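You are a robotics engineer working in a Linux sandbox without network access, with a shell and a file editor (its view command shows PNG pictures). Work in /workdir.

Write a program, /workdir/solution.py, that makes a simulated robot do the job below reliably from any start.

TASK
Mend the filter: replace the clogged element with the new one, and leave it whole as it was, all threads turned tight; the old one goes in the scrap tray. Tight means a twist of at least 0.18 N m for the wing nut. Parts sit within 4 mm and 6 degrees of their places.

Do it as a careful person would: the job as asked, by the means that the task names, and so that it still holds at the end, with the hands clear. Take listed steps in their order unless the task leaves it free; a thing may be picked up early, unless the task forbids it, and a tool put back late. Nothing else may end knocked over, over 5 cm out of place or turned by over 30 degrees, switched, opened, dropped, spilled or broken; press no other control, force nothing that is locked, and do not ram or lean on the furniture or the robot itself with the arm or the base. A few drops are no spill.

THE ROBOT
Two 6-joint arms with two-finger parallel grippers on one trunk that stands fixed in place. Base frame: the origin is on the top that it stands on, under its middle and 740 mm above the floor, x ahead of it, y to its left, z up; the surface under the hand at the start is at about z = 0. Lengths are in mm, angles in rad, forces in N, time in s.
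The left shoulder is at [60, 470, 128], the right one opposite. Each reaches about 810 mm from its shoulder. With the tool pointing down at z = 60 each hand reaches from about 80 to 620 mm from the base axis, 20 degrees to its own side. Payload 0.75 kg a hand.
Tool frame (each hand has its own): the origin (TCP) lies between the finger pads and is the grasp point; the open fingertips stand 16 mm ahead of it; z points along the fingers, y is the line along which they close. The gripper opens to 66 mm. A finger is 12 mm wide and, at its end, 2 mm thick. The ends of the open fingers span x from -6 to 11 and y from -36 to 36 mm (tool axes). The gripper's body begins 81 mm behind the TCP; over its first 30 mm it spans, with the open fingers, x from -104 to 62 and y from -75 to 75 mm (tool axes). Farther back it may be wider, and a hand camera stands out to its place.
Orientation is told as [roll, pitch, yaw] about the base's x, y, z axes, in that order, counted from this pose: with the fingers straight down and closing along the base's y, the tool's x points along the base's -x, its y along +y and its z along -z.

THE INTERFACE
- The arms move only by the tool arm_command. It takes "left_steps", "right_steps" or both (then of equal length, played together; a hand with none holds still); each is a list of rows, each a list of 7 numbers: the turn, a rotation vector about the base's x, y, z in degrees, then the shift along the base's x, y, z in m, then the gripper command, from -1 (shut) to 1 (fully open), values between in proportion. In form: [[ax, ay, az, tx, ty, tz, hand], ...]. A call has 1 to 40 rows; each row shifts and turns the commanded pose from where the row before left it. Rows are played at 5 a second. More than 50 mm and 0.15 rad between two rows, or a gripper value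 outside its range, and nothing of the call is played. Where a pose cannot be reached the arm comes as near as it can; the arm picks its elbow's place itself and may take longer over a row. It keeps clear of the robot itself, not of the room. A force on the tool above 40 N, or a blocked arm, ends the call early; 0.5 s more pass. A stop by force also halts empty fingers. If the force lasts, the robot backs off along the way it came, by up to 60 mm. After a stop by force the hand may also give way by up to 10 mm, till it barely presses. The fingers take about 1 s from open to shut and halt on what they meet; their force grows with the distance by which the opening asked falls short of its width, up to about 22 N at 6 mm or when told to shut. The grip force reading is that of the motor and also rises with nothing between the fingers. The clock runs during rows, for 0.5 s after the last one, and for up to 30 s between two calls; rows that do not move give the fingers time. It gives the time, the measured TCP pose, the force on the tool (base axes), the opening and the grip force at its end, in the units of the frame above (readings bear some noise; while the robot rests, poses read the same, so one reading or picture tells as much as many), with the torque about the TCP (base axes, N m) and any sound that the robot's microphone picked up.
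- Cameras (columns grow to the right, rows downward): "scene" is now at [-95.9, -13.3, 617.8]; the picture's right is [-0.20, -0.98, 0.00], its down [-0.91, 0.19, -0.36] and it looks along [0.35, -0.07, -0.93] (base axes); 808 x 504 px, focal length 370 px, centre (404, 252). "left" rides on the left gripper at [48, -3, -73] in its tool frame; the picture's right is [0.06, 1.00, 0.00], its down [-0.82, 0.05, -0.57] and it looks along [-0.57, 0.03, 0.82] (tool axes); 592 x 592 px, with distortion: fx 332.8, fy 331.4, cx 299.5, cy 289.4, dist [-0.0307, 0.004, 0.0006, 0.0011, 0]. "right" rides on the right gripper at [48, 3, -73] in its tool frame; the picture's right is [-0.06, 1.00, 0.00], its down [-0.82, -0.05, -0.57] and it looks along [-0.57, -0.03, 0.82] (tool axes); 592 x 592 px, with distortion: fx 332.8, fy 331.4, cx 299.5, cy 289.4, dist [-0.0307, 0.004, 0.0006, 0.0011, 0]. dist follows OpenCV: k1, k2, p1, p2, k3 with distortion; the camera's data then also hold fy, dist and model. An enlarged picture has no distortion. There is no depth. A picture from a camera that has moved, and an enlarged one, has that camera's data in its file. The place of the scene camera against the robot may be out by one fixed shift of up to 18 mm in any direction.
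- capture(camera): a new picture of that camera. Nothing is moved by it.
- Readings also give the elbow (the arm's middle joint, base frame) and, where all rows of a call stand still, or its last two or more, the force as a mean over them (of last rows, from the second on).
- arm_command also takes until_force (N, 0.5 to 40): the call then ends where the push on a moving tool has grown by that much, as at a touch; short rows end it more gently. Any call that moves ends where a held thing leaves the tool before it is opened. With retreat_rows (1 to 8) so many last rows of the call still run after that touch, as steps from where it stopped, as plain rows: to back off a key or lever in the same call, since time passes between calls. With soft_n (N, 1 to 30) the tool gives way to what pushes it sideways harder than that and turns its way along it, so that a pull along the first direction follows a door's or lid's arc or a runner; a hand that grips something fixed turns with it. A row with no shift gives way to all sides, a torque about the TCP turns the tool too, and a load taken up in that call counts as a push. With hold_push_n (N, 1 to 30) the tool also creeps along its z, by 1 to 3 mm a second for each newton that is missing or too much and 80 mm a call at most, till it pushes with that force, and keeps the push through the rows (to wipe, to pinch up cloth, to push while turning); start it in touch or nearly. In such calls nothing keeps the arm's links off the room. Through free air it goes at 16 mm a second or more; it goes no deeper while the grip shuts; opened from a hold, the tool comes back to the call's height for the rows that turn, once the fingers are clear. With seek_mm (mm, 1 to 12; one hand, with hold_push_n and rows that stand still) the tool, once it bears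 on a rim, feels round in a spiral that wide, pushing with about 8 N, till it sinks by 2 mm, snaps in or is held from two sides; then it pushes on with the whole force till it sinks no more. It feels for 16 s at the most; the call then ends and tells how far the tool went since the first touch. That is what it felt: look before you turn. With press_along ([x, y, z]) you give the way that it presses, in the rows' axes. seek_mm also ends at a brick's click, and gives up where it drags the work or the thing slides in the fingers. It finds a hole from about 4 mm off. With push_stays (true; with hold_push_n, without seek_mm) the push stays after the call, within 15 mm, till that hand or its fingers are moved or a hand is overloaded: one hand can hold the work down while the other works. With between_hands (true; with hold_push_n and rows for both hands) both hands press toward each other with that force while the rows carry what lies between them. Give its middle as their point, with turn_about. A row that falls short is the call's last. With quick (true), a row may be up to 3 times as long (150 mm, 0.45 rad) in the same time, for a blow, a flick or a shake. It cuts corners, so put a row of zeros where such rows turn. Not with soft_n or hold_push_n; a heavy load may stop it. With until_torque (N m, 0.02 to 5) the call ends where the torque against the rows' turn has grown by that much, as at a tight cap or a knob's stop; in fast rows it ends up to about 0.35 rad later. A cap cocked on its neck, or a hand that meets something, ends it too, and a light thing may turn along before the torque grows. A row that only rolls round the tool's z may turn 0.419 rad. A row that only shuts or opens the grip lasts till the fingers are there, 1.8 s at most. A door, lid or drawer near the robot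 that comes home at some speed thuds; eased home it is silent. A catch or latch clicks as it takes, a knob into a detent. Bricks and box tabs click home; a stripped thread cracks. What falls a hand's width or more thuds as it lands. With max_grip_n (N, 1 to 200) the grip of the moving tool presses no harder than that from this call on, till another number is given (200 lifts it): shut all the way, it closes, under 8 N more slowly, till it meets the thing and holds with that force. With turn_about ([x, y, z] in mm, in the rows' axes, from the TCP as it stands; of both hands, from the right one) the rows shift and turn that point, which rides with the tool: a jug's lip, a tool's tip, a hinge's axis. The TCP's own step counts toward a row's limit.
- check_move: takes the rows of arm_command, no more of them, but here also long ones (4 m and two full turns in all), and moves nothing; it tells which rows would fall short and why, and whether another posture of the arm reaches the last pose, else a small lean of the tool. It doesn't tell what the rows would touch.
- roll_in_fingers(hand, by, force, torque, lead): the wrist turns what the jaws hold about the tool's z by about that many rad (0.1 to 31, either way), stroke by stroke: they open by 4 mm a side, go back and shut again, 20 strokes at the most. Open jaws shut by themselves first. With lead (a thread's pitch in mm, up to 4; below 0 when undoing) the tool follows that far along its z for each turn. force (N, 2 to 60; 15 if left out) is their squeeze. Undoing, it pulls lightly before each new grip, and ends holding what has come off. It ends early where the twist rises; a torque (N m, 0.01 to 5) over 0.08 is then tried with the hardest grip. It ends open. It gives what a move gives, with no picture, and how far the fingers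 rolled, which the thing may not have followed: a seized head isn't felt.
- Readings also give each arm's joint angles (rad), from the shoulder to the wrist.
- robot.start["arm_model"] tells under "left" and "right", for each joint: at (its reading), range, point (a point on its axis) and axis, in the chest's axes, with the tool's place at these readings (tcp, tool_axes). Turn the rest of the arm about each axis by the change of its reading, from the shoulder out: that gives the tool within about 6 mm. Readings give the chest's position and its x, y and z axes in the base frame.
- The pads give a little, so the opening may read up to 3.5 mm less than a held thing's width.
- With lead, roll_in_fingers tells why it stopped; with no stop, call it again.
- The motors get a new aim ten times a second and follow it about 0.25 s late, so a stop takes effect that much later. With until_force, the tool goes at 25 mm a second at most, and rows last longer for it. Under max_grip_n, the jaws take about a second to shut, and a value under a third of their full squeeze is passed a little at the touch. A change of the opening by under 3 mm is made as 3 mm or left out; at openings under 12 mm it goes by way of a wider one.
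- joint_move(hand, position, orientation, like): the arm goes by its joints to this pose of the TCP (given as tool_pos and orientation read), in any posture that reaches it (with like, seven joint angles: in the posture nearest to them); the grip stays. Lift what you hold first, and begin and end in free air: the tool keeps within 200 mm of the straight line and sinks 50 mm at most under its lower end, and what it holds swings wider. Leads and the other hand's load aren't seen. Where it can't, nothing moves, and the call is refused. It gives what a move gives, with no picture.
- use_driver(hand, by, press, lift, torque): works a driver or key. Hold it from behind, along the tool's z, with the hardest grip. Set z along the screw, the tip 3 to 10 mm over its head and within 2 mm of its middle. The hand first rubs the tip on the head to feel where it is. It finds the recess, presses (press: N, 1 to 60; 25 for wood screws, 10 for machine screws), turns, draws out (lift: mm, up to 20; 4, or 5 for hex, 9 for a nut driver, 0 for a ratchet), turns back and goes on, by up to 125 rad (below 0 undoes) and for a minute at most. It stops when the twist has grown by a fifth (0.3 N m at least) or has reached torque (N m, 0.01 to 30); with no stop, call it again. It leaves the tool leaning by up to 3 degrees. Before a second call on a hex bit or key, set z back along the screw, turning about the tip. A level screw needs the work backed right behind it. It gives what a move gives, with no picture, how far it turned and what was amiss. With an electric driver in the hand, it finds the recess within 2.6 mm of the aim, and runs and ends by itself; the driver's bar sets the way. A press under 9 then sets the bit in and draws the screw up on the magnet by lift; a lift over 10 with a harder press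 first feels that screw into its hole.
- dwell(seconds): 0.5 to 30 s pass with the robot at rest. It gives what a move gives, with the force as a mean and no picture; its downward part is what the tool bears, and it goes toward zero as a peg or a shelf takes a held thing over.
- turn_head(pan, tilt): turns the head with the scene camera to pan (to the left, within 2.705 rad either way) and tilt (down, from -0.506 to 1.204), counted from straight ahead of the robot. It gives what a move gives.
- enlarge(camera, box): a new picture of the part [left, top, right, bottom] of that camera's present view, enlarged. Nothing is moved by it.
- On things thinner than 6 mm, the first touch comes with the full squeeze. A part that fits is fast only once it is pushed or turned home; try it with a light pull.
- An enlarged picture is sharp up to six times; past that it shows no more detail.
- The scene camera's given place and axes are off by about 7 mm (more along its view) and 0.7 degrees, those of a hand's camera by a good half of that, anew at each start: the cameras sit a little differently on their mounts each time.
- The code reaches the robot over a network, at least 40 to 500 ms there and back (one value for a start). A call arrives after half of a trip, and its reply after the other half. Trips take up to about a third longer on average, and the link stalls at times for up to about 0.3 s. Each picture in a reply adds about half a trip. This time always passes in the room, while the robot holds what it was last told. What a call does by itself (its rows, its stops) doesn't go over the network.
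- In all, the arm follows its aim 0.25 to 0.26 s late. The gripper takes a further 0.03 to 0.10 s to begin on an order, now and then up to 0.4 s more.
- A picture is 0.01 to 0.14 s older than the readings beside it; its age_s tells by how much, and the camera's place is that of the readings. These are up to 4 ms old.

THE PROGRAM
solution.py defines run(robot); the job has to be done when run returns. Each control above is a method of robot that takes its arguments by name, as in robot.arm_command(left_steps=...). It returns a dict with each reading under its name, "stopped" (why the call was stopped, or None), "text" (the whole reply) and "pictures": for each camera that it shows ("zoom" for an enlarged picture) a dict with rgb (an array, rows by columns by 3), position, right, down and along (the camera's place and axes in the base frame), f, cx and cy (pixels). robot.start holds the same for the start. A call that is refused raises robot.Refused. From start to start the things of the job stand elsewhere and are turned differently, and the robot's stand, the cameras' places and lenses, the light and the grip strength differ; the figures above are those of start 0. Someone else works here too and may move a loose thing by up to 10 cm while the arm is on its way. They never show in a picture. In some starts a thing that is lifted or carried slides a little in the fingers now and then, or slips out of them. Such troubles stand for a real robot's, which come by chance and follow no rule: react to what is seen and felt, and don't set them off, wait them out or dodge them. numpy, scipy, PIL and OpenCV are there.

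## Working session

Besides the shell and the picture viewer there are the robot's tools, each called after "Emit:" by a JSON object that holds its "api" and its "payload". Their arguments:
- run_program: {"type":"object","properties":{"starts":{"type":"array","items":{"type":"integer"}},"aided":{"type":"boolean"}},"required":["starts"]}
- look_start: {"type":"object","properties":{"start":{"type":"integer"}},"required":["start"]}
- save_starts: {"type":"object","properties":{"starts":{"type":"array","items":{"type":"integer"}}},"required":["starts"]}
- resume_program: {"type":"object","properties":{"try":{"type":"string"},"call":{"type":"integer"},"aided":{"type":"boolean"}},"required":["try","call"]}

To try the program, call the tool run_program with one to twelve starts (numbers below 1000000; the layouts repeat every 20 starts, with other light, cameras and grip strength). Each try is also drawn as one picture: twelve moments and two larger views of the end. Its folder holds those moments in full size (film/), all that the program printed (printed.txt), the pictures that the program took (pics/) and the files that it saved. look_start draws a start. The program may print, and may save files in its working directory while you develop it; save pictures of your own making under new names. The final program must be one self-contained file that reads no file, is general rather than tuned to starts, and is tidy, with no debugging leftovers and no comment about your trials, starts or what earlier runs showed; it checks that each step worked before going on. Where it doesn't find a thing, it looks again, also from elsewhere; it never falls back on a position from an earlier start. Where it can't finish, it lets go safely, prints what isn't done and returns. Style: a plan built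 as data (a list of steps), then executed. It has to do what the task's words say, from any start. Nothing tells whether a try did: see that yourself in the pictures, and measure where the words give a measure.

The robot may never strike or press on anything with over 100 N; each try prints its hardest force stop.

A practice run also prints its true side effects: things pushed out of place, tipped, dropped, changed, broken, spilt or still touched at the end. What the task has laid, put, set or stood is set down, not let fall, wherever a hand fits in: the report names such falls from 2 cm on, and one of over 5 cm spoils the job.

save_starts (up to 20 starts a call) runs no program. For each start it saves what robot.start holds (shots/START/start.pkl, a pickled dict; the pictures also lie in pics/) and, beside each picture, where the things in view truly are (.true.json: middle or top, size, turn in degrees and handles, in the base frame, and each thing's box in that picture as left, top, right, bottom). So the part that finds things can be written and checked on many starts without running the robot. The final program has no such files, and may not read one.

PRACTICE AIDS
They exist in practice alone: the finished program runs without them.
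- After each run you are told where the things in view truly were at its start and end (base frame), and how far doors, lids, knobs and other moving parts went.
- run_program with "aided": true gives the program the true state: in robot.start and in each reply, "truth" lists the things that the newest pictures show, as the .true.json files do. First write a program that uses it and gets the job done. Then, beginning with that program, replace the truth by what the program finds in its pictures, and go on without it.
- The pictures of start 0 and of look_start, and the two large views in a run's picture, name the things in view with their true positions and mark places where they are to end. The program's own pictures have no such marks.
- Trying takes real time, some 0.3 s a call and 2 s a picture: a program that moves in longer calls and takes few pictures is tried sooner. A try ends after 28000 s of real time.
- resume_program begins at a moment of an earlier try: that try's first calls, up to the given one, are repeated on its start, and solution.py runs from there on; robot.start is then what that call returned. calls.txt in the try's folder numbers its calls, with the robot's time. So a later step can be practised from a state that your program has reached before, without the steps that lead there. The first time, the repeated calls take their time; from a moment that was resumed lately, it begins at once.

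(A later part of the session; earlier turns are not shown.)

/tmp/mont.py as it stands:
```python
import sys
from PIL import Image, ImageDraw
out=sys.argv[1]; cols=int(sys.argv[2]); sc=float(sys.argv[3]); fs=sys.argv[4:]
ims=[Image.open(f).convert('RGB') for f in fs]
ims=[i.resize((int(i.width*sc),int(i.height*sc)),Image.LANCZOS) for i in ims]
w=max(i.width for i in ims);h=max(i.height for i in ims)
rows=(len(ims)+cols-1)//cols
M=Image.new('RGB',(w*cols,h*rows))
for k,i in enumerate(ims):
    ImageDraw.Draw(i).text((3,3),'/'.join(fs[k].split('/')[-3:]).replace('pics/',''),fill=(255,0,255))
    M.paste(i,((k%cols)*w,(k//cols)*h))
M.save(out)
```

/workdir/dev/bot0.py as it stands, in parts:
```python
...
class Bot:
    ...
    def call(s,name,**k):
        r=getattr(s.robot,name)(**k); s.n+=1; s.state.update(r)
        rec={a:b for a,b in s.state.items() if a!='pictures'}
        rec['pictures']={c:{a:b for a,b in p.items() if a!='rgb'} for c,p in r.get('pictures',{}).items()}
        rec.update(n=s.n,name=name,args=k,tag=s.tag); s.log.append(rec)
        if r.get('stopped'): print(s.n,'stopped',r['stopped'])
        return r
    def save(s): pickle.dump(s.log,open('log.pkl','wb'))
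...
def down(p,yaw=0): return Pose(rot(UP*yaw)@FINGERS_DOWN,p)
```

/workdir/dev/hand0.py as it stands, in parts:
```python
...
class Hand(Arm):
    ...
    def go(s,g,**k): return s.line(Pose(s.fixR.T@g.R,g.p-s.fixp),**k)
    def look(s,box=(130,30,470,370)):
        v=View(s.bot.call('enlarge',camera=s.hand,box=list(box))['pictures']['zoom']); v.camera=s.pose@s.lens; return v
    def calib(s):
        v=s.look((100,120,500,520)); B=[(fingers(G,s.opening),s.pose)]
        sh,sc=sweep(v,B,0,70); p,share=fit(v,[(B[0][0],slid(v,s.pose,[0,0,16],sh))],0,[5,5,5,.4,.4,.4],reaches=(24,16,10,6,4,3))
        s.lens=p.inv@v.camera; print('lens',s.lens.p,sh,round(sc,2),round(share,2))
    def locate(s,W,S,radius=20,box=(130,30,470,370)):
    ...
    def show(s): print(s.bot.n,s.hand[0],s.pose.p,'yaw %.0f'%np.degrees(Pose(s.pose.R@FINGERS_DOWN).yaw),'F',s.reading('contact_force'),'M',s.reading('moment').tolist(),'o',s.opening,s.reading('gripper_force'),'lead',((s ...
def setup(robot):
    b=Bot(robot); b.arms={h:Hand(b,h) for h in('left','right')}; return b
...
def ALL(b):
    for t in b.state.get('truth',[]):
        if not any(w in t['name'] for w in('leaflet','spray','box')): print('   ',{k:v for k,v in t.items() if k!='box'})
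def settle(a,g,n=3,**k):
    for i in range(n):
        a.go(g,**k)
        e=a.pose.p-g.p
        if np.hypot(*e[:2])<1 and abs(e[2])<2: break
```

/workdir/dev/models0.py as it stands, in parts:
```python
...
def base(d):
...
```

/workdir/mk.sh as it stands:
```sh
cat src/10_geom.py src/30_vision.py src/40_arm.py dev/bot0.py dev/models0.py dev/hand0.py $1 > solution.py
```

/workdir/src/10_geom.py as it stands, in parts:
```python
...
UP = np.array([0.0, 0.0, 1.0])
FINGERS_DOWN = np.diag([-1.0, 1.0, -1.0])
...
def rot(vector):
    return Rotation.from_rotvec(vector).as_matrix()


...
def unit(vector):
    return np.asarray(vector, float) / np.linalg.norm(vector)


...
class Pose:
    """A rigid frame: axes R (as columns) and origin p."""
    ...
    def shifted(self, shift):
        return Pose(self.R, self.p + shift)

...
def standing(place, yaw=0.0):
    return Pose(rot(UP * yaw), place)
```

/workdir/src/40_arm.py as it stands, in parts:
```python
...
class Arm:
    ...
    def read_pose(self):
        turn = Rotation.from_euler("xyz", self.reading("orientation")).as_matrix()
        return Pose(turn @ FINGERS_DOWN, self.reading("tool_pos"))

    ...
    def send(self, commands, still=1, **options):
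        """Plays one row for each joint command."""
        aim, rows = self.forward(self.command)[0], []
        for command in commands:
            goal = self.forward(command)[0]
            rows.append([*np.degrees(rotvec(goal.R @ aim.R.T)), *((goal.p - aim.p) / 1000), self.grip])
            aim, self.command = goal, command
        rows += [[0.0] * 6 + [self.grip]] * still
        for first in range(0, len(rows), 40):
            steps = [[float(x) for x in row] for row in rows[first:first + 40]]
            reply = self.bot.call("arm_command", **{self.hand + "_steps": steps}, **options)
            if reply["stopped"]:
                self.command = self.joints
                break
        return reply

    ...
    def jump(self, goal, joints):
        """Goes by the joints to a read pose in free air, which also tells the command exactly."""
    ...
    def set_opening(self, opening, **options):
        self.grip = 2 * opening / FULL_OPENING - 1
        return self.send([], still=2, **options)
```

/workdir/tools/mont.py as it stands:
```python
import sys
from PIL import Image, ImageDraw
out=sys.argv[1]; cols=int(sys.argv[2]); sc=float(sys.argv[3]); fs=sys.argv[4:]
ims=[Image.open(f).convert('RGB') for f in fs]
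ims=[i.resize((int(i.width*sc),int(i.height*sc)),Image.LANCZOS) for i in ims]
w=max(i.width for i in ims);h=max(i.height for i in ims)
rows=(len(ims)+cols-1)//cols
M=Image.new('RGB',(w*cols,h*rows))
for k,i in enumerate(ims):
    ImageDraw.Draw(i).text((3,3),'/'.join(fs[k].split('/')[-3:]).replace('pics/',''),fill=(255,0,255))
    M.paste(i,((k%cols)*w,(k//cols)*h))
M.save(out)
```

```bash
cd /workdir && grep -v "scrap tray\|new element" runs/012_start7/printed.txt | cut -c1-200 | head -60; ls runs/012_start7/pics/*.png; python3 tools/mont.py /tmp/a.png 5 0.55 $(ls runs/012_start7/pics/*zoom.png | tail -20)
```

```text
start keys ['stopped', 'text', 't', 'chest position', 'chest axes', 'head pan, tilt', '1.69 times; it has an f, cx and cy of its own', 'truth', 'pictures', 'arm_model']
3 r [199.   -1.6 207.5] yaw 1 F [-2.3 -8.9 -3.6] M [0.01, 0.02, 0.02] o 43.7 32.8 lead [  0  -9 -21   1   2   2] sag [  0 -16 -10   0  -1   0] t 133.4
    {'name': 'filter cover', 'centre': [200.0, 0.0, 110.0], 'size': [78.0, 78.0, 68.0], 'yaw': -90.0, 'tilt': 0, 'foot_top_z': [76.0, 144.0]}
    {'name': 'wing nut', 'centre': [171.0, -170.0, 46.0], 'size': [45.0, 18.0, 24.0], 'yaw': 89.0, 'tilt': 1, 'foot_top_z': [34.0, 58.0]}
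7 stopped stopped in row 14 (right hand): the force on the tool changed by as much as was asked; the commanded pose now lies on the row's line, as far along as the tool got
7 r [ 170.2 -168.7   25.4] yaw 0 F [0.2 0.2 1.8] M [-0.04, 0.05, 0.03] o 43.7 33.2 lead [0 0 0 0 0 0] sag [  0 -12 -12   0   1   1] t 141.5
['chest axes: [[1.0, 0.0, 0.0], [0.0, 1.0, 0.0], [0.0, 0.0, 1.0]]', 'head pan, tilt: [-0.049, 1.141]', "stopped in row 14 (right hand): the force on the tool changed by as much as was asked; the comma
    {'name': 'filter cover', 'centre': [200.0, 0.0, 110.0], 'size': [78.0, 78.0, 68.0], 'yaw': -90.0, 'tilt': 0, 'foot_top_z': [76.0, 144.0]}
    {'name': 'wing nut', 'centre': [170.0, -169.0, 12.0], 'size': [45.0, 18.0, 24.0], 'yaw': 89.0, 'tilt': 1, 'foot_top_z': [0.0, 24.0]}
    {'name': 'filter cover', 'centre': [200.0, 0.0, 110.0], 'size': [78.0, 78.0, 68.0], 'yaw': -90.0, 'tilt': 0, 'foot_top_z': [76.0, 144.0]}
    {'name': 'wing nut', 'centre': [169.0, -169.0, 12.0], 'size': [45.0, 18.0, 24.0], 'yaw': 89.0, 'tilt': 0, 'foot_top_z': [0.0, 24.0]}
lens [ 48.    6.7 -69. ] [12.  0.] 0.76 0.91
15 loc [ 0. -2.] 0.71 0.83 fix [-0.68, 1.07, -1.9] [ 4.1 -6.1 -2.8] at [  1.5   2.  195.6] tilt [ 0.2 -0.5]
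    {'name': 'filter cover', 'centre': [200.0, 0.0, 110.0], 'size': [78.0, 78.0, 68.0], 'yaw': -90.0, 'tilt': 0, 'foot_top_z': [76.0, 144.0]}
    {'name': 'wing nut', 'centre': [169.0, -169.0, 12.0], 'size': [45.0, 18.0, 24.0], 'yaw': 89.0, 'tilt': 0, 'foot_top_z': [0.0, 24.0]}
18 loc [-2.  0.] 0.68 0.79 fix [-0.6, 1.05, -1.95] [ 4.  -5.8 -2.3] at [ -0.2   0.7 145.6] tilt [-0.1 -0. ]
19 r [199.9   0.6 145.7] yaw -0 F [2.4 9.6 2.2] M [-0.08, -0.03, -0.09] o 65.7 0.1 lead [ -4 -33  15  -3   0  -4] sag [  0 -19   7  -1  -3   1] t 153.6
20 r [200.   -0.2 145.8] yaw -0 F [ 1.2  5.8 -0.6] M [0.02, -0.01, -0.05] o 32.5 32.9 lead [ -4 -30  11  -3   2  -4] sag [  0 -19   7  -1  -3   1] t 155.3
22 r [200.3  -0.4 168. ] yaw -0 F [-0.2 -1.3 -4.7] M [0.08, -0.05, -0.05] o 32.5 33.2 lead [  6 -33  -6  -1   1  -6] sag [  0 -19   4  -1  -1   1] t 157.3
    {'name': 'filter cover', 'centre': [200.0, 0.0, 132.0], 'size': [78.0, 78.0, 68.0], 'yaw': -90.0, 'tilt': 0, 'foot_top_z': [98.0, 167.0]}
    {'name': 'wing nut', 'centre': [169.0, -169.0, 12.0], 'size': [45.0, 18.0, 24.0], 'yaw': 89.0, 'tilt': 0, 'foot_top_z': [0.0, 24.0]}
24 r [200.4   1.5 197.7] yaw -0 F [-2.7 -9.4 -6.1] M [0.12, 0.03, -0.07] o 32.5 32.9 lead [  5 -18   8  -1  -6  -6] sag [  0 -24   9  -1  -4   1] t 159.4
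    {'name': 'filter cover', 'centre': [201.0, 2.0, 162.0], 'size': [78.0, 78.0, 68.0], 'yaw': -90.0, 'tilt': 0, 'foot_top_z': [128.0, 197.0]}
    {'name': 'wing nut', 'centre': [169.0, -169.0, 12.0], 'size': [45.0, 18.0, 24.0], 'yaw': 89.0, 'tilt': 0, 'foot_top_z': [0.0, 24.0]}
26 r [200.3   2.  242.3] yaw 0 F [-1.7 -5.3 -5.5] M [-0.03, 0.03, -0.11] o 32.5 33.3 lead [  5 -22  10  -1  -5  -2] sag [  0 -29  14  -1  -5   3] t 162.1
    {'name': 'filter cover', 'centre': [200.0, 2.0, 207.0], 'size': [78.0, 78.0, 68.0], 'yaw': -90.0, 'tilt': 0, 'foot_top_z': [172.0, 241.0]}
    {'name': 'wing nut', 'centre': [169.0, -169.0, 12.0], 'size': [45.0, 18.0, 24.0], 'yaw': 89.0, 'tilt': 0, 'foot_top_z': [0.0, 24.0]}
    {'name': 'filter cover', 'centre': [205.0, -282.0, 64.0], 'size': [78.0, 78.0, 68.0], 'yaw': -90.0, 'tilt': 0, 'foot_top_z': [30.0, 98.0]}
    {'name': 'wing nut', 'centre': [169.0, -169.0, 12.0], 'size': [45.0, 18.0, 24.0], 'yaw': 89.0, 'tilt': 0, 'foot_top_z': [0.0, 24.0]}
31 stopped stopped in row 13 (right hand): the force on the tool changed by as much as was asked; the commanded pose now lies on the row's line, as far along as the tool got
31 r [ 208.  -282.6   69.5] yaw -0 F [-1.1 -0.6 -1.8] M [0.14, -0.09, 0.0] o 32.3 33.1 lead [0 0 0 0 0 0] sag [  0 -19   9  -4  -3   1] t 170.9
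    {'name': 'filter cover', 'centre': [206.0, -281.0, 34.0], 'size': [78.0, 78.0, 68.0], 'yaw': -91.0, 'tilt': 0, 'foot_top_z': [0.0, 68.0]}
    {'name': 'wing nut', 'centre': [169.0, -169.0, 12.0], 'size': [45.0, 18.0, 24.0], 'yaw': 89.0, 'tilt': 0, 'foot_top_z': [0.0, 24.0]}
    {'name': 'filter cover', 'centre': [206.0, -282.0, 34.0], 'size': [78.0, 78.0, 68.0], 'yaw': -91.0, 'tilt': 0, 'foot_top_z': [0.0, 68.0]}
    {'name': 'wing nut', 'centre': [169.0, -169.0, 12.0], 'size': [45.0, 18.0, 24.0], 'yaw': 89.0, 'tilt': 0, 'foot_top_z': [0.0, 24.0]}
    {'name': 'hold-down spring', 'centre': [200.0, 0.0, 114.0], 'size': [28.0, 28.0, 16.0], 'yaw': -90.0, 'tilt': 0, 'foot_top_z': [106.0, 122.0]}
    {'name': 'filter cover', 'centre': [206.0, -282.0, 34.0], 'size': [78.0, 78.0, 68.0], 'yaw': -91.0, 'tilt': 0, 'foot_top_z': [0.0, 68.0]}
    {'name': 'wing nut', 'centre': [169.0, -169.0, 12.0], 'size': [45.0, 18.0, 24.0], 'yaw': 89.0, 'tilt': 0, 'foot_top_z': [0.0, 24.0]}
    {'name': 'clogged element', 'centre': [200.0, 0.0, 73.0], 'size': [55.0, 55.0, 66.0], 'yaw': -90.0, 'tilt': 0, 'foot_top_z': [40.0, 106.0]}
    {'name': 'hold-down spring', 'centre': [200.0, 0.0, 114.0], 'size': [28.0, 28.0, 16.0], 'yaw': -90.0, 'tilt': 0, 'foot_top_z': [106.0, 122.0]}
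    {'name': 'filter cover', 'centre': [206.0, -282.0, 34.0], 'size': [78.0, 78.0, 68.0], 'yaw': -91.0, 'tilt': 0, 'foot_top_z': [0.0, 68.0]}
    {'name': 'wing nut', 'centre': [169.0, -169.0, 12.0], 'size': [45.0, 18.0, 24.0], 'yaw': 89.0, 'tilt': 0, 'foot_top_z': [0.0, 24.0]}
    {'name': 'clogged element', 'centre': [200.0, 0.0, 73.0], 'size': [55.0, 55.0, 66.0], 'yaw': -90.0, 'tilt': 0, 'foot_top_z': [40.0, 106.0]}
41 loc [0. 0.] 0.85 0.94 fix [-0.65, 0.88, -1.91] [ 3.7 -6.1 -2.4] at [ -1.9   0.2 193.6] tilt [ 0.3 -0.4]
    {'name': 'hold-down spring', 'centre': [200.0, 0.0, 114.0], 'size': [28.0, 28.0, 16.0], 'yaw': -90.0, 'tilt': 0, 'foot_top_z': [106.0, 122.0]}
    {'name': 'filter cover', 'centre': [206.0, -282.0, 34.0], 'size': [78.0, 78.0, 68.0], 'yaw': -91.0, 'tilt': 0, 'foot_top_z': [0.0, 68.0]}
    {'name': 'wing nut', 'centre': [169.0, -169.0, 12.0], 'size': [45.0, 18.0, 24.0], 'yaw': 89.0, 'tilt': 0, 'foot_top_z': [0.0, 24.0]}
    {'name': 'clogged element', 'centre': [200.0, 0.0, 73.0], 'size': [55.0, 55.0, 66.0], 'yaw': -90.0, 'tilt': 0, 'foot_top_z': [40.0, 106.0]}
43 loc [-4.  6.] 0.81 0.96 fix [-1.73, 1.46, -1.91] [ 3.7 -4.8 -2.7] at [  3.2   1.1 194.8] tilt [-1.4 -1.5]
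    {'name': 'hold-down spring', 'centre': [200.0, 0.0, 114.0], 'size': [28.0, 28.0, 16.0], 'yaw': -90.0, 'tilt': 0, 'foot_top_z': [106.0, 122.0]}
    {'name': 'filter cover', 'centre': [206.0, -282.0, 34.0], 'size': [78.0, 78.0, 68.0], 'yaw': -91.0, 'tilt': 0, 'foot_top_z': [0.0, 68.0]}
    {'name': 'wing nut', 'centre': [169.0, -169.0, 12.0], 'size': [45.0, 18.0, 24.0], 'yaw': 89.0, 'tilt': 0, 'foot_top_z': [0.0, 24.0]}
    {'name': 'clogged element', 'centre': [200.0, 0.0, 73.0], 'size': [55.0, 55.0, 66.0], 'yaw': -90.0, 'tilt': 0, 'foot_top_z': [40.0, 106.0]}
45 loc [-10.   4.] 0.81 0.94 fix [-0.91, -0.1, -2.04] [ 2.9 -5.9 -3. ] at [  0.5  -1.8 205.3] tilt [2.3 0.2]
    {'name': 'hold-down spring', 'centre': [200.0, 0.0, 114.0], 'size': [28.0, 28.0, 16.0], 'yaw': -90.0, 'tilt': 0, 'foot_top_z': [106.0, 122.0]}
    {'name': 'filter cover', 'centre': [206.0, -282.0, 34.0], 'size': [78.0, 78.0, 68.0], 'yaw': -91.0, 'tilt': 0, 'foot_top_z': [0.0, 68.0]}
    {'name': 'wing nut', 'centre': [169.0, -169.0, 12.0], 'size': [45.0, 18.0, 24.0], 'yaw': 89.0, 'tilt': 0, 'foot_top_z': [0.0, 24.0]}
    {'name': 'clogged element', 'centre': [200.0, 0.0, 73.0], 'size': [55.0, 55.0, 66.0], 'yaw': -90.0, 'tilt': 0, 'foot_top_z': [40.0, 106.0]}
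runs/012_start7/pics/107_zoom.png
runs/012_start7/pics/108_left.png
runs/012_start7/pics/109_right.png
runs/012_start7/pics/114_zoom.png
runs/012_start7/pics/116_zoom.png
runs/012_start7/pics/120_zoom.png
runs/012_start7/pics/122_zoom.png
runs/012_start7/pics/124_zoom.png
runs/012_start7/pics/128_zoom.png
runs/012_start7/pics/131_zoom.png
runs/012_start7/pics/133_zoom.png
runs/012_start7/pics/136_zoom.png
runs/012_start7/pics/138_zoom.png
runs/012_start7/pics/141_zoom.png
runs/012_start7/pics/144_zoom.png
runs/012_start7/pics/147_zoom.png
runs/012_start7/pics/149_zoom.png
runs/012_start7/pics/150_scene.png
runs/012_start7/pics/151_zoom.png
runs/012_start7/pics/153_zoom.png
runs/012_start7/pics/155_zoom.png
runs/012_start7/pics/158_zoom.png
```

View /tmp/a.png

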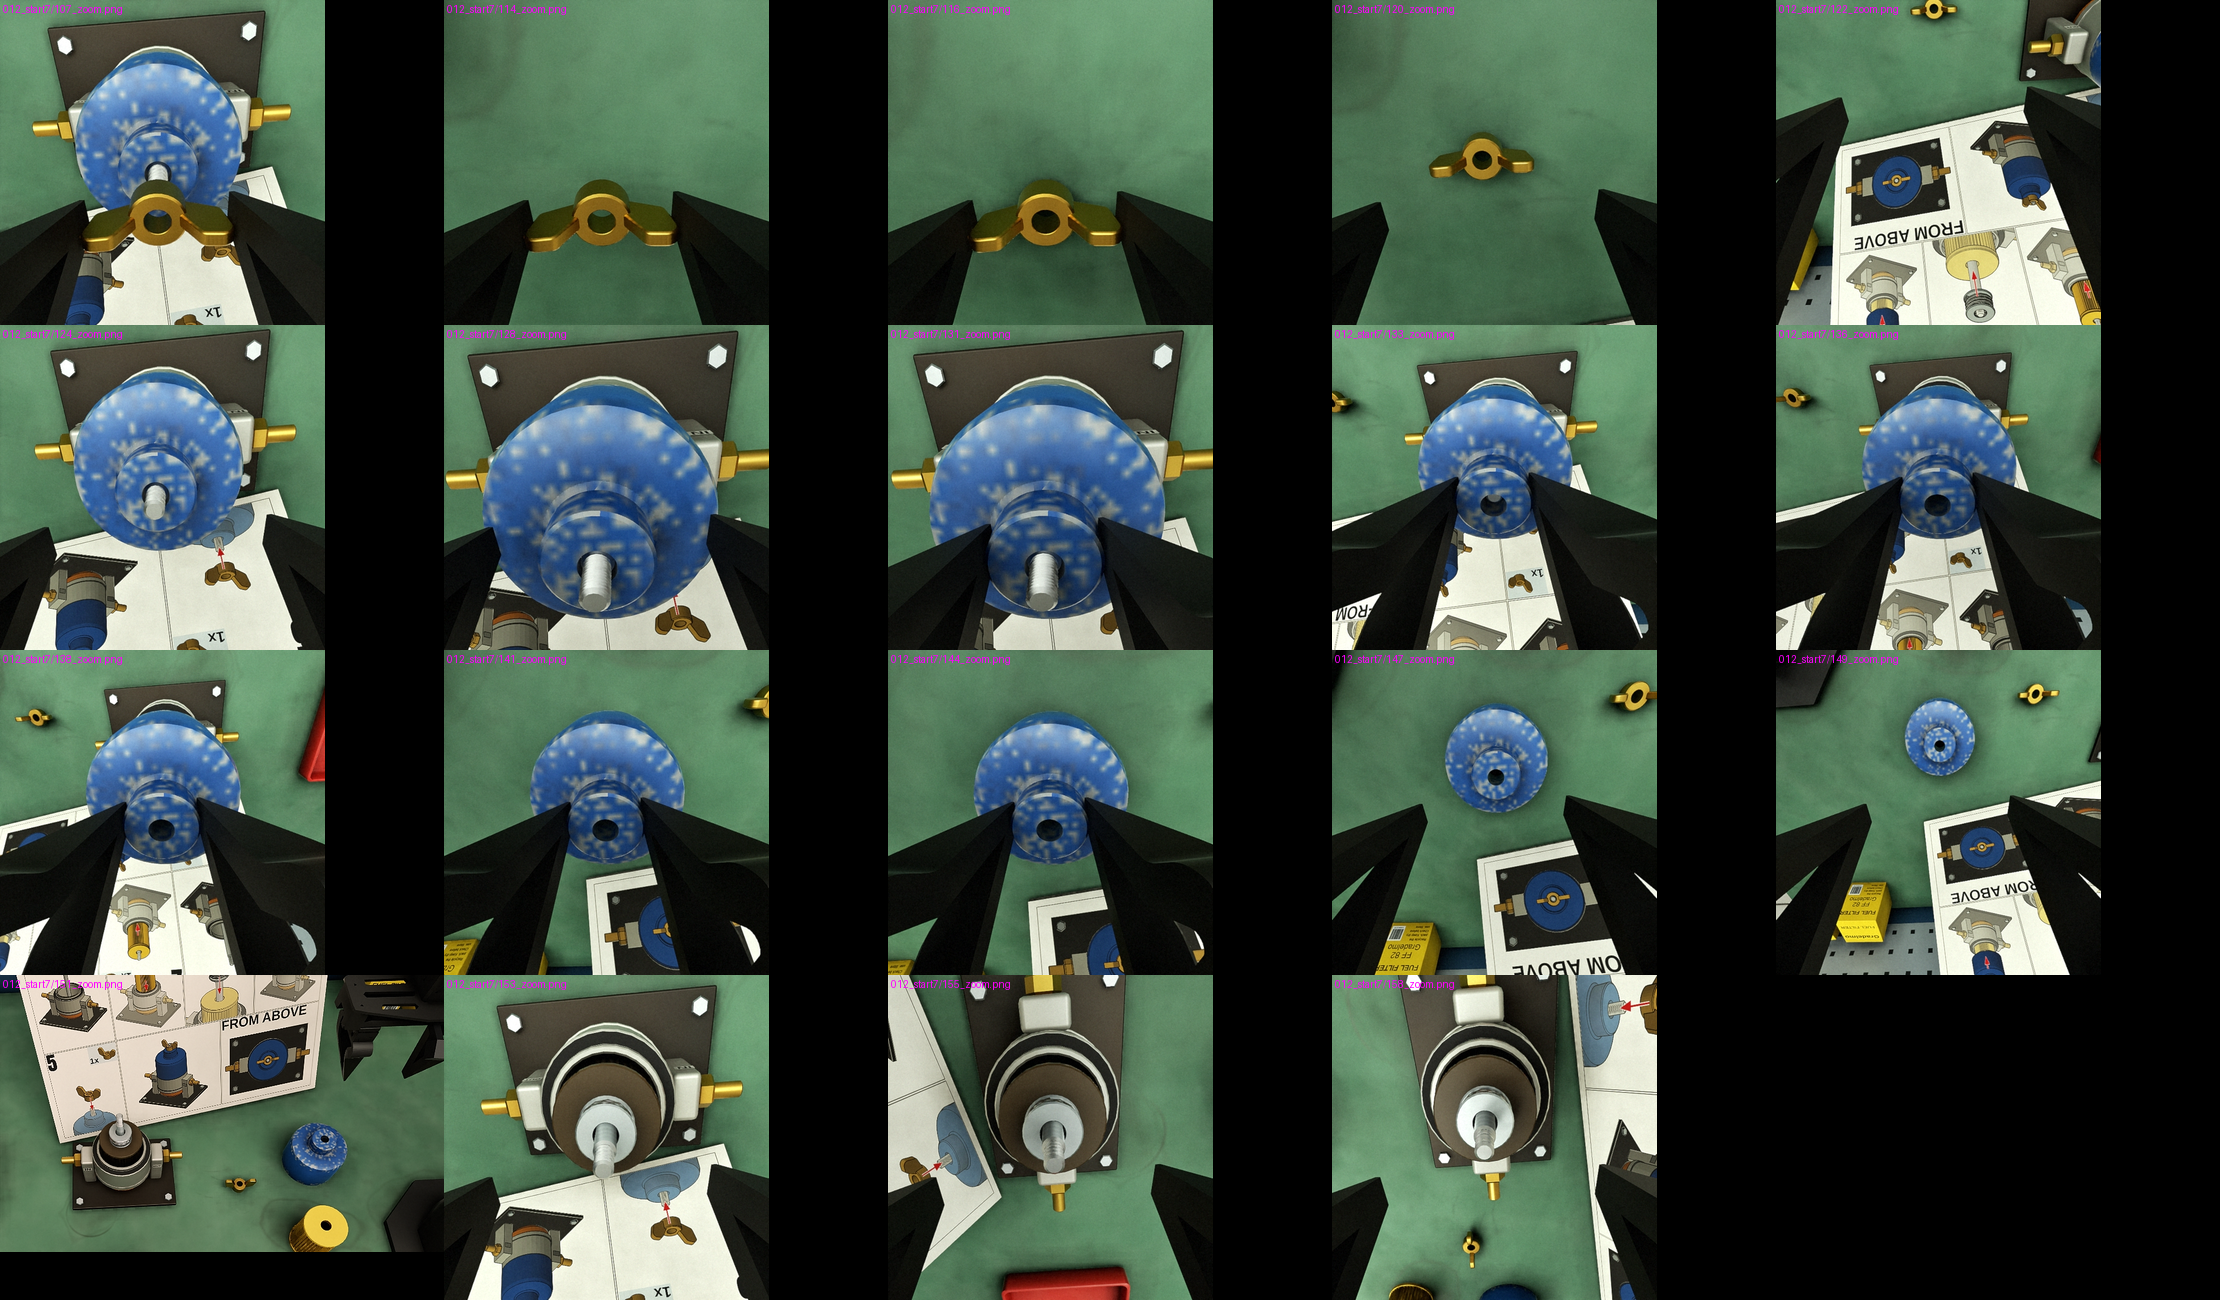

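```bash
cd /workdir && python3 tools/mont.py /tmp/a.png 2 1.3 runs/012_start7/pics/{153,151,120,144}_zoom.png
```

```text
(no output)
```

View /tmp/a.png

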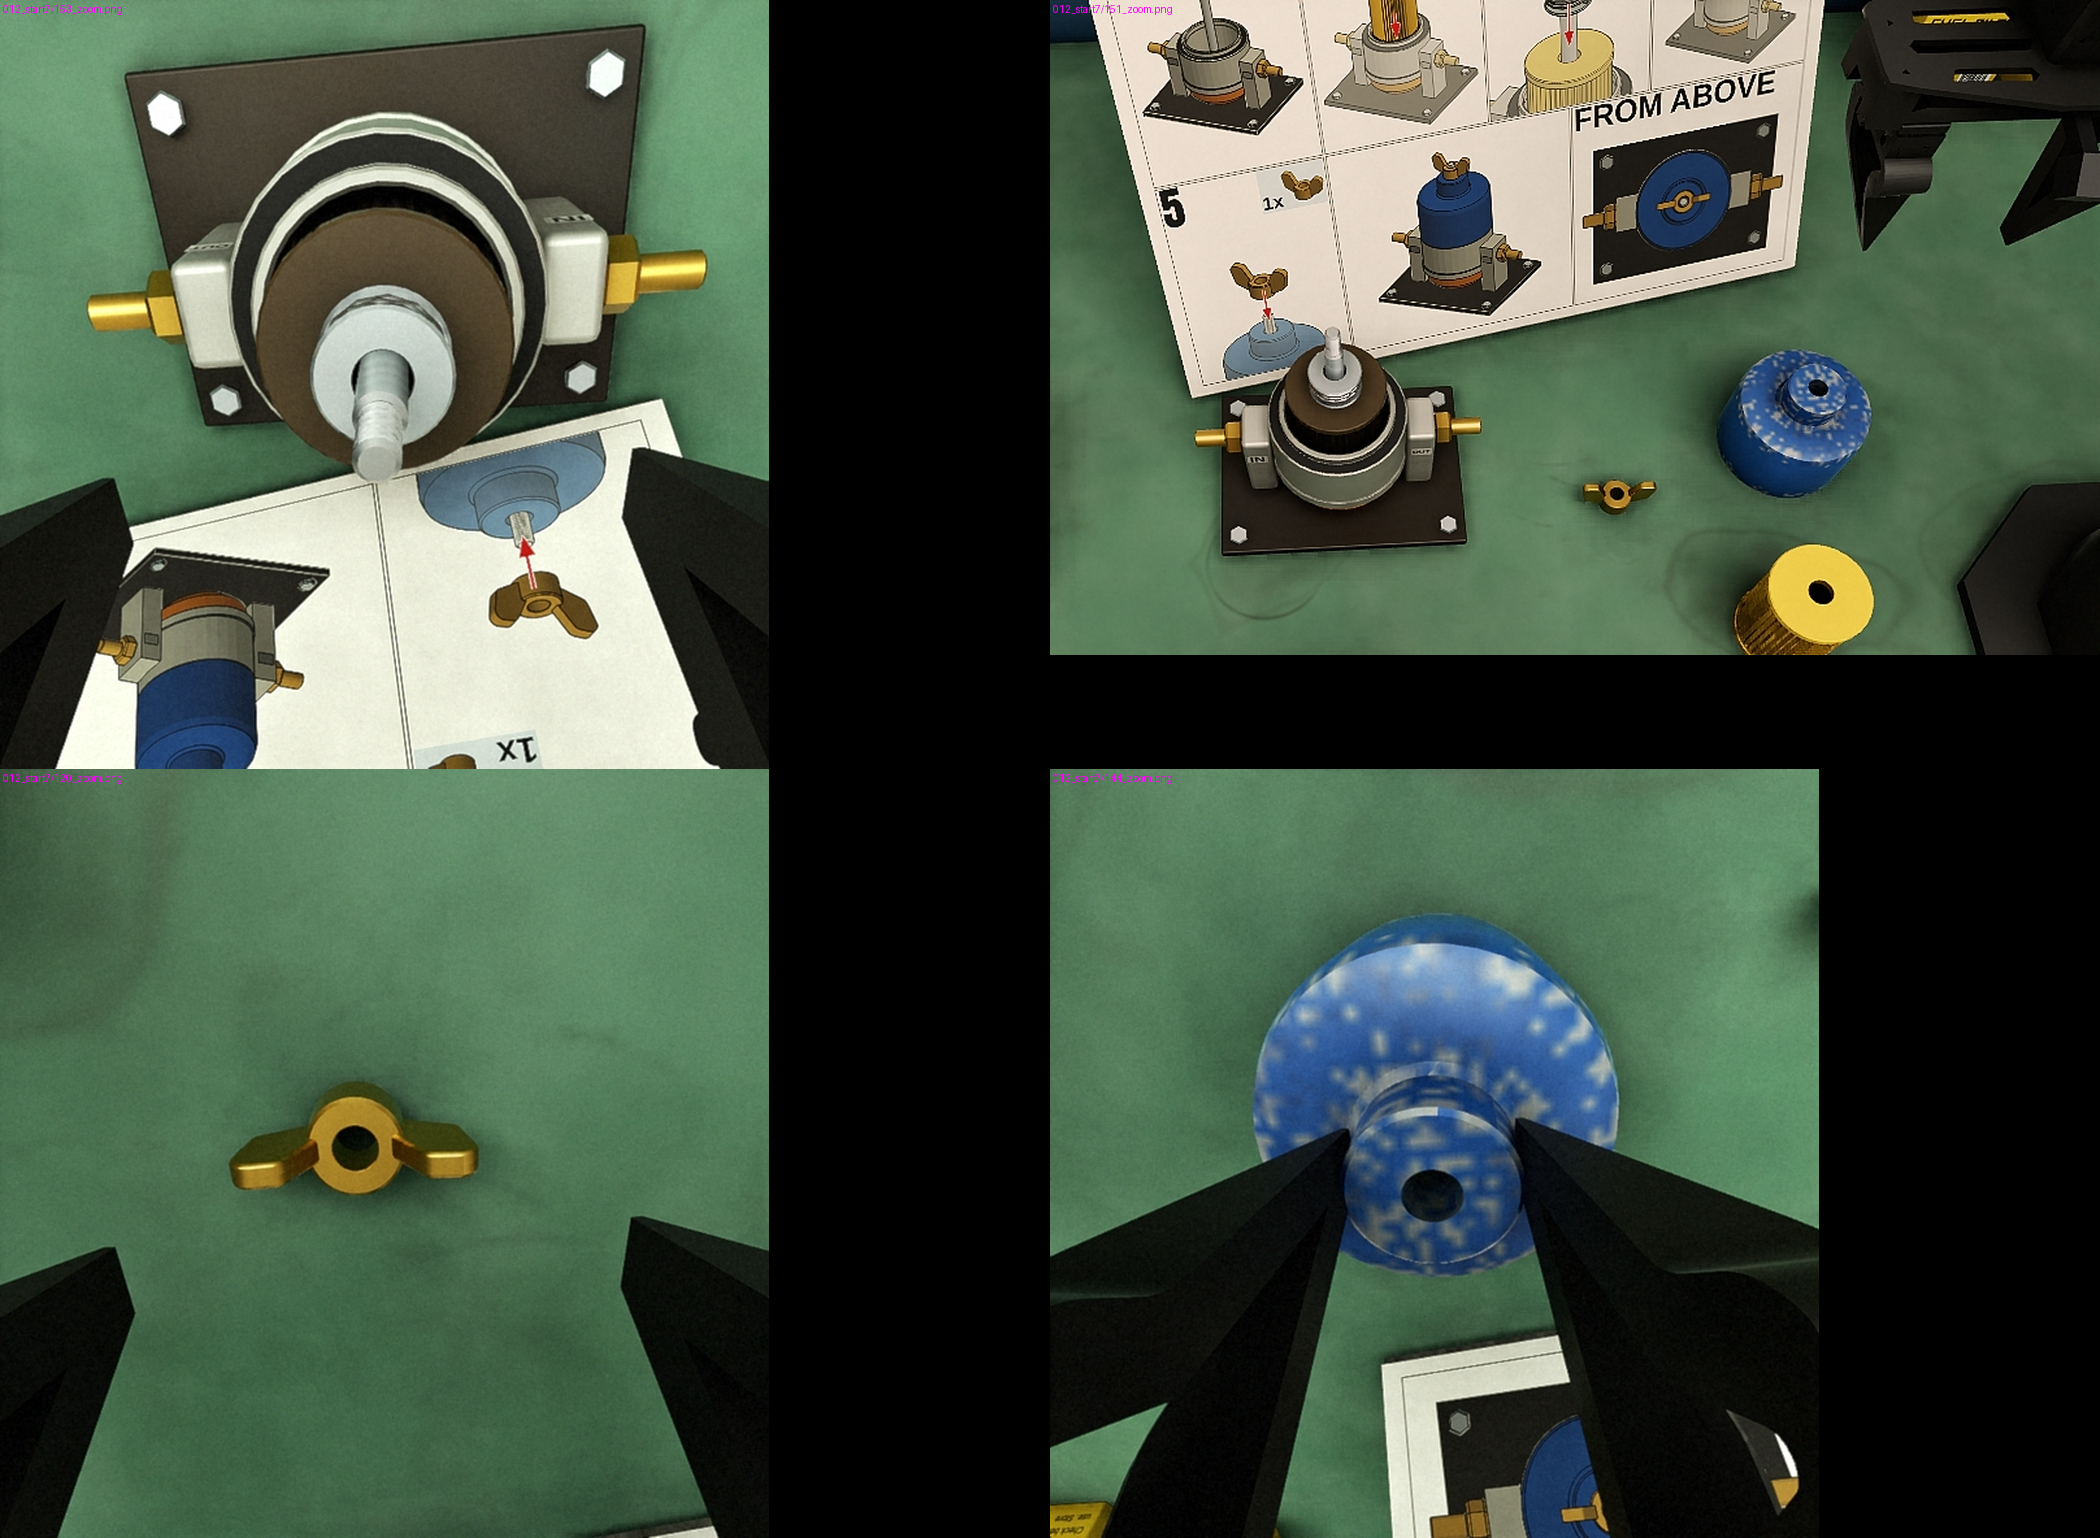

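```bash
cd /workdir && tail -3 runs/012_start7/calls.txt && python3 - <<'E'
s=open('src/40_arm.py').read()
s=s.replace('''            if reply["stopped"]:
                self.command = self.joints
                break
''','''            if reply["stopped"]:
                self.command = self.joints + (self.sag if "on the row's line" in reply["stopped"] else 0)
                break
''')
open('src/40_arm.py','w').write(s)
E
cat >> dev/hand0.py <<'E'
def lean_pose(a,p,lean,flip=False):
    out=unit((np.array(p)-a.shoulder)*[1,1,0]); yaw=np.arctan2(out[1],out[0])+(np.pi if flip else 0)
    return Pose(rot(np.cross(out,UP)*np.radians(lean))@rot(UP*yaw)@FINGERS_DOWN,p)
WIDE=(40,0,552,512)
E
cat > dev/e10.py <<'E'
def run(robot):
    b=setup(robot)
    try:
        F=np.array([200.,0,0]); W=standing(F); S=base(D)
        a=b.arms['right']; l=b.arms['left']
        a.jump(a.read_pose.shifted([0,-30,10]),a.joints); a.calib(); a.go(down(F+[0,0,185])); a.locate(W,S,60)
        settle(a,down(F+[0,0,125]),step=10); a.locate(W,S); settle(a,down(F+[0,0,125])); a.show()
        a.set_opening(0); a.show(); a.look()
        for z in (150,187):
            a.go(down(F+[0,0,z]),step=6); a.show(); a.look(); ALL(b)
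        C=np.array([130.,-140,0])
        a.go(down(C+[0,0,187])); a.go(down(C+[0,0,50])); a.look(); ALL(b)
        a.go(down(C+[0,0,5]),step=3,free=False,until_force=6); a.show(); a.look(); ALL(b)
        a.set_opening(66); a.go(down(C+[0,0,60])); a.look(); ALL(b)
        a.go(down(C+[0,0,130])); a.look(WIDE)
        a.go(down(C+[0,0,250])); a.jump(down([200,-420,330]),a.joints)
        l.jump(down([200,250,250]),l.joints); l.calib(); l.look((0,0,592,592))
        l.go(lean_pose(l,F+[0,0,200],25)); l.show(); l.look((0,0,592,592))
        l.go(lean_pose(l,F+[0,0,200],0)); l.show(); l.locate(W,S,120,WIDE)
        l.go(lean_pose(l,F+[0,0,140],25)); l.show(); l.locate(W,S,60,WIDE)
        settle(l,lean_pose(l,F+[0,0,98],25),step=8); l.locate(W,S,30,WIDE); settle(l,lean_pose(l,F+[0,0,98],25)); l.show()
        l.set_opening(0,max_grip_n=18); l.set_opening(0); l.show(); l.look(WIDE)
        for z in (130,170,228):
            l.go(lean_pose(l,F+[0,0,z],25),step=6); l.show(); l.look(WIDE); ALL(b)
        Tr=np.array([200.,270,0])
        l.go(lean_pose(l,Tr+[0,0,228],25)); l.go(lean_pose(l,Tr+[0,0,110],25)); l.look(WIDE); ALL(b)
        l.go(lean_pose(l,Tr+[0,0,45],25),step=3,free=False,until_force=6); l.show(); ALL(b)
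        l.set_opening(66); l.go(lean_pose(l,Tr+[0,0,130],25)); l.look(WIDE); l.go(lean_pose(l,Tr+[0,0,200],0)); l.look(WIDE); ALL(b)
        l.jump(down([200,420,330]),l.joints)
        b.call('capture',camera='scene'); b.call('enlarge',camera='scene',box=[200,100,600,350])
        a.go(down([200,-200,230]))
        for p,y in (([0,0,220],0),([0,0,190],1.57),([30,-40,180],-1),([-40,-30,200],0.5)):
            a.go(down(F+p,y)); a.locate(W,S,40)
        N=np.array([81.,-256,0])
        a.go(down(N+[0,0,200],0)); a.look(WIDE); a.go(down(N+[0,0,130],0)); a.look(WIDE);a.go(down(N+[0,0,100],0)); a.look(WIDE); ALL(b)
    finally: b.save()
E
sh mk.sh dev/e10.py
```

```text
129 191.1 s arm_command
130 191.2 s enlarge
131 195.3 s arm_command
```

Emit:
{"api": "resume_program", "payload": {"try": "012_start7", "call": 131, "aided": true}}

```text
start 7: the program ran to its end; ended at 296 s after 77 calls; force stops 0; side effects: none; picture: runs/013_start7/film.png
truly, at the start (base frame, mm): new element middle [81.0, -256.0, 33.0], turned 36.0 degrees; filter cover middle [200.0, 0.0, 110.0], turned -90.0 degrees; wing nut middle [200.0, 0.0, 156.0], turned -90.0 degrees; scrap tray top [200.0, 270.0, 4.0], turned -90.0 degrees; diesel filter leaflet middle [390.0, -93.0, 133.0], turned -79.0 degrees; scrap tray middle [200.0, 270.0, 15.0], turned -90.0 degrees
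truly, at the end (base frame, mm): new element middle [81.0, -256.0, 33.0], turned 36.0 degrees; hold-down spring middle [132.0, -139.0, 8.0], turned -91.0 degrees; filter cover middle [206.0, -282.0, 34.0], turned -90.0 degrees; wing nut middle [169.0, -169.0, 12.0], turned 89.0 degrees; clogged element middle [201.0, 270.0, 37.0], turned -70.0 degrees; scrap tray top [200.0, 270.0, 4.0], turned -90.0 degrees; diesel filter leaflet middle [390.0, -93.0, 133.0], turned -79.0 degrees; scrap tray middle [200.0, 270.0, 15.0], turned -90.0 degrees; spray can middle [510.0, 560.0, 100.0], turned -90.0 degrees
.0, 4.0], 'size': [134.0, 124.0], 'yaw': -90.0}
    {'name': 'scrap tray', 'centre': [200.0, 270.0, 15.0], 'size': [150.0, 140.0, 30.0], 'yaw': -90.0, 'tilt': 0, 'foot_top_z': [0.0, 30.0]}
    {'name': 'new element', 'centre': [81.0, -256.0, 33.0], 'size': [55.0, 55.0, 66.0], 'yaw': 36.0, 'tilt': 0, 'foot_top_z': [0.0, 66.0]}
    {'name': 'hold-down spring', 'centre': [132.0, -139.0, 8.0], 'size': [28.0, 28.0, 16.0], 'yaw': -91.0, 'tilt': 0, 'foot_top_z': [0.0, 16.0]}
    {'name': 'filter cover', 'centre': [206.0, -282.0, 34.0], 'size': [78.0, 78.0, 68.0], 'yaw': -90.0, 'tilt': 0, 'foot_top_z': [0.0, 68.0]}
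    {'name': 'wing nut', 'centre': [169.0, -169.0, 12.0], 'size': [45.0, 18.0, 24.0], 'yaw': 89.0, 'tilt': 0, 'foot_top_z': [0.0, 24.0]}
    {'name': 'clogged element', 'centre': [201.0, 270.0, 37.0], 'size': [55.0, 55.0, 66.0], 'yaw': -70.0, 'tilt': 0, 'foot_top_z': [4.0, 70.0]}
    {'name': 'scrap tray', 'top': [200.0, 270.0, 4.0], 'size': [134.0, 124.0], 'yaw': -90.0}
    {'name': 'scrap tray', 'centre': [200.0, 270.0, 15.0], 'size': [150.0, 140.0, 30.0], 'yaw': -90.0, 'tilt': 0, 'foot_top_z': [0.0, 30.0]}
65 loc [0. 0.] 0.85 0.94 fix [-0.69, 0.92, -1.84] [ 3.5 -5.9 -2.1] at [ -0.1   0.2 216.9] tilt [ 0.2 -0.4]
67 loc [-4.  4.] 0.8 0.96 fix [-1.68, 1.51, -1.84] [ 4.1 -5.1 -2.3] at [  3.2   1.9 191.9] tilt [-0.7 -0.9]
69 loc [-8.  4.] 0.77 0.94 fix [-0.44, 0.33, -2.09] [ 2.5 -6.3 -3.2] at [ 30.7 -41.7 179.2] tilt [1.4 1.6]
71 loc [0. 2.] 0.74 0.93 fix [-0.93, 1.23, -1.99] [ 4.4 -5.7 -1.9] at [-36.1 -28.1 200.3] tilt [-1.1 -0.5]
    {'name': 'new element', 'centre': [81.0, -256.0, 33.0], 'size': [55.0, 55.0, 66.0], 'yaw': 36.0, 'tilt': 0, 'foot_top_z': [0.0, 66.0]}
    {'name': 'hold-down spring', 'centre': [132.0, -139.0, 8.0], 'size': [28.0, 28.0, 16.0], 'yaw': -91.0, 'tilt': 0, 'foot_top_z': [0.0, 16.0]}
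    {'name': 'filter cover', 'centre': [206.0, -282.0, 34.0], 'size': [78.0, 78.0, 68.0], 'yaw': -90.0, 'tilt': 0, 'foot_top_z': [0.0, 68.0]}
    {'name': 'wing nut', 'centre': [169.0, -169.0, 12.0], 'size': [45.0, 18.0, 24.0], 'yaw': 89.0, 'tilt': 0, 'foot_top_z': [0.0, 24.0]}
    {'name': 'clogged element', 'centre': [201.0, 270.0, 37.0], 'size': [55.0, 55.0, 66.0], 'yaw': -70.0, 'tilt': 0, 'foot_top_z': [4.0, 70.0]}
    {'name': 'scrap tray', 'top': [200.0, 270.0, 4.0], 'size': [134.0, 124.0], 'yaw': -90.0}
    {'name': 'scrap tray', 'centre': [200.0, 270.0, 15.0], 'size': [150.0, 140.0, 30.0], 'yaw': -90.0, 'tilt': 0, 'foot_top_z': [0.0, 30.0]}
```

```bash
cd /workdir && grep -v "'name'" runs/013_start7/printed.txt | cut -c1-170 | head -40; grep "clogged" runs/013_start7/printed.txt | uniq | cut -c1-170; python3 tools/mont.py /tmp/a.png 7 0.48 $(ls runs/013_start7/pics/*zoom.png | tail -34 | grep -v XXX)
```

```text
start keys ['stopped', 'text', 't', 'chest position', 'chest axes', 'head pan, tilt', 'truth', 'pictures', 'arm_model']
lens [ 47.8   6.7 -68.7] [-2.  8.] 0.5 0.91
6 loc [20.  0.] 0.53 0.94 fix [-0.7, 0.96, -1.85] [ 3.4 -5.6 -1.7] at [  4.5  -5.2 181.3] tilt [-1. -1.]
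8 loc [0. 0.] 0.76 0.88 fix [-0.56, 1.02, -2.03] [ 3.6 -6.  -1.7] at [  0.2   0.2 123.9] tilt [ 0.  -0.3]
9 r [199.8  -0.1 123.9] yaw 0 F [3.3 8.9 0.5] M [-0.04, -0.02, -0.1] o 65.9 0.1 lead [  4 -35   0   4  -2  -5] sag [  0 -23  -6   2  -4   0] t 201.3
10 r [199.   -0.1 124. ] yaw 0 F [1.9 5.8 0.2] M [0.01, 0.01, -0.05] o 27.1 32.8 lead [  2 -35  -1   4  -2  -5] sag [  0 -23  -6   2  -4   0] t 203.0
12 r [199.6  -0.2 149. ] yaw 0 F [-0.5  0.1 -3.4] M [0.07, -0.08, 0.03] o 27.1 33.5 lead [ -4 -31 -24   0   7  10] sag [  0 -20 -11   2   1   0] t 205.0
14 r [200.4  -0.6 185. ] yaw -0 F [-2.1 -5.4 -2.1] M [-0.07, 0.05, 0.04] o 27.1 33.0 lead [ -2  -6 -27  -2   8   7] sag [  0 -20 -15   1   4   1] t 207.4
19 stopped stopped in row 14 (right hand): the force on the tool changed by as much as was asked; the commanded pose now lies on the row's line, as far along as the tool 
19 r [ 130.7 -138.6   18. ] yaw -0 F [-0.4 -1.7 -0.5] M [0.08, -0.01, -0.04] o 27.1 32.4 lead [ -1 -17 -11   0   2   3] sag [ -1 -17 -11   0   2   3] t 215.4
lens [ 51.9  -6.  -73.9] [ 4. 18.] 0.62 0.83
31 l [200.3   1.5 196.6] yaw -73 F [-2.   6.8 -2.6] M [0.09, -0.01, 0.04] o 65.9 0.1 lead [  6  -6 -23   4  -5  -9] sag [  0 -17 -12   2  -2  -2] t 229.3
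33 l [199.2  -1.3 199.4] yaw -74 F [-2.6  8.5 -2.8] M [-0.08, 0.0, 0.06] o 65.9 0.0 lead [  2  -7 -18   5   1  -6] sag [  0 -19 -11   3  -1  -1] t 231.3
34 loc [ 16. -10.] 0.51 0.9 fix [-1.67, 0.37, -0.54] [-6.8 -6.5 -2.2] at [ -7.6  -7.8 197.2] tilt [-0.2 -1.7]
35 l [197.5   0.8 142.3] yaw -73 F [ 2.6 -6.6  0.1] M [0.07, 0.06, -0.03] o 65.9 0.0 lead [ -8 -25  -5  -3  -8   4] sag [ -1 -15 -12   1  -4  -1] t 233.3
36 loc [-2. -6.] 0.67 0.66 fix [-0.9, 0.05, -0.71] [-5.6 -9.8 -0.2] at [ -1.3  -2.5 144.3] tilt [  6.9 -22.6]
38 loc [ 0. -2.] 0.68 0.72 fix [-1.98, 0.21, -0.59] [-4.7 -5.4  0.8] at [ 0.4  3.7 99. ] tilt [  6.9 -23.9]
41 l [200.1  -1.3  98.4] yaw -74 F [ 3.7 -7.4 -0.3] M [-0.02, -0.04, -0.07] o 65.9 0.1 lead [  3 -29   2   5  -7   3] sag [ -1 -14  -8   3  -7  -3] t 238.8
43 l [197.5  -1.6  98.4] yaw -73 F [ 3.3 -8.3 -5.6] M [0.0, -0.08, 0.11] o 58.2 16.6 lead [ -3 -25  -7  10   4 -10] sag [ -1 -14  -8   3  -7  -3] t 245.6
45 l [199.9   1.3 128. ] yaw -73 F [-0.7 -1.1 -4.7] M [-0.12, -0.05, 0.02] o 55.2 16.9 lead [ -4 -25 -26   0   3  -7] sag [  0 -13 -13   1  -2  -2] t 247.8
47 l [200.6  -0.5 169.8] yaw -73 F [ 1.  -0.1 -4. ] M [-0.09, 0.01, 0.06] o 55.2 16.1 lead [  7 -32 -12  -2 -11  -7] sag [  0 -16  -8   0  -7  -2] t 250.4
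49 l [199.3  -0.2 225.7] yaw -74 F [ 1.7 -0.4 -3.7] M [-0.04, 0.03, 0.0] o 55.2 16.2 lead [  3 -30 -22   2   0  -7] sag [  0 -17 -11   0  -4  -2] t 253.4
54 stopped stopped in row 18 (left hand): the force on the tool changed by as much as was asked; the commanded pose now lies on the row's line, as far along as the tool g
54 l [200.6 269.2  61.6] yaw -54 F [ 0.7 -1.8 -1. ] M [-0.07, -0.08, 0.04] o 55.2 16.1 lead [  2 -13  -9   1  -7  -2] sag [  2 -13  -9   1  -7  -2] t 263.0
65 loc [0. 0.] 0.85 0.94 fix [-0.69, 0.92, -1.84] [ 3.5 -5.9 -2.1] at [ -0.1   0.2 216.9] tilt [ 0.2 -0.4]
67 loc [-4.  4.] 0.8 0.96 fix [-1.68, 1.51, -1.84] [ 4.1 -5.1 -2.3] at [  3.2   1.9 191.9] tilt [-0.7 -0.9]
69 loc [-8.  4.] 0.77 0.94 fix [-0.44, 0.33, -2.09] [ 2.5 -6.3 -3.2] at [ 30.7 -41.7 179.2] tilt [1.4 1.6]
71 loc [0. 2.] 0.74 0.93 fix [-0.93, 1.23, -1.99] [ 4.4 -5.7 -1.9] at [-36.1 -28.1 200.3] tilt [-1.1 -0.5]
    {'name': 'clogged element', 'centre': [200.0, 0.0, 73.0], 'size': [55.0, 55.0, 66.0], 'yaw': -90.0, 'tilt': 0, 'foot_top_z': [40.0, 106.0]}
    {'name': 'clogged element', 'centre': [199.0, 1.0, 103.0], 'size': [55.0, 55.0, 66.0], 'yaw': -88.0, 'tilt': 0, 'foot_top_z': [69.0, 136.0]}
    {'name': 'clogged element', 'centre': [199.0, 0.0, 144.0], 'size': [55.0, 55.0, 66.0], 'yaw': -88.0, 'tilt': 0, 'foot_top_z': [111.0, 178.0]}
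    {'name': 'clogged element', 'centre': [198.0, 0.0, 201.0], 'size': [55.0, 55.0, 66.0], 'yaw': -89.0, 'tilt': 0, 'foot_top_z': [167.0, 234.0]}
    {'name': 'clogged element', 'centre': [201.0, 273.0, 83.0], 'size': [55.0, 55.0, 66.0], 'yaw': -70.0, 'tilt': 1, 'foot_top_z': [49.0, 116.0]}
    {'name': 'clogged element', 'centre': [201.0, 270.0, 37.0], 'size': [55.0, 55.0, 66.0], 'yaw': -70.0, 'tilt': 0, 'foot_top_z': [4.0, 70.0]}
```

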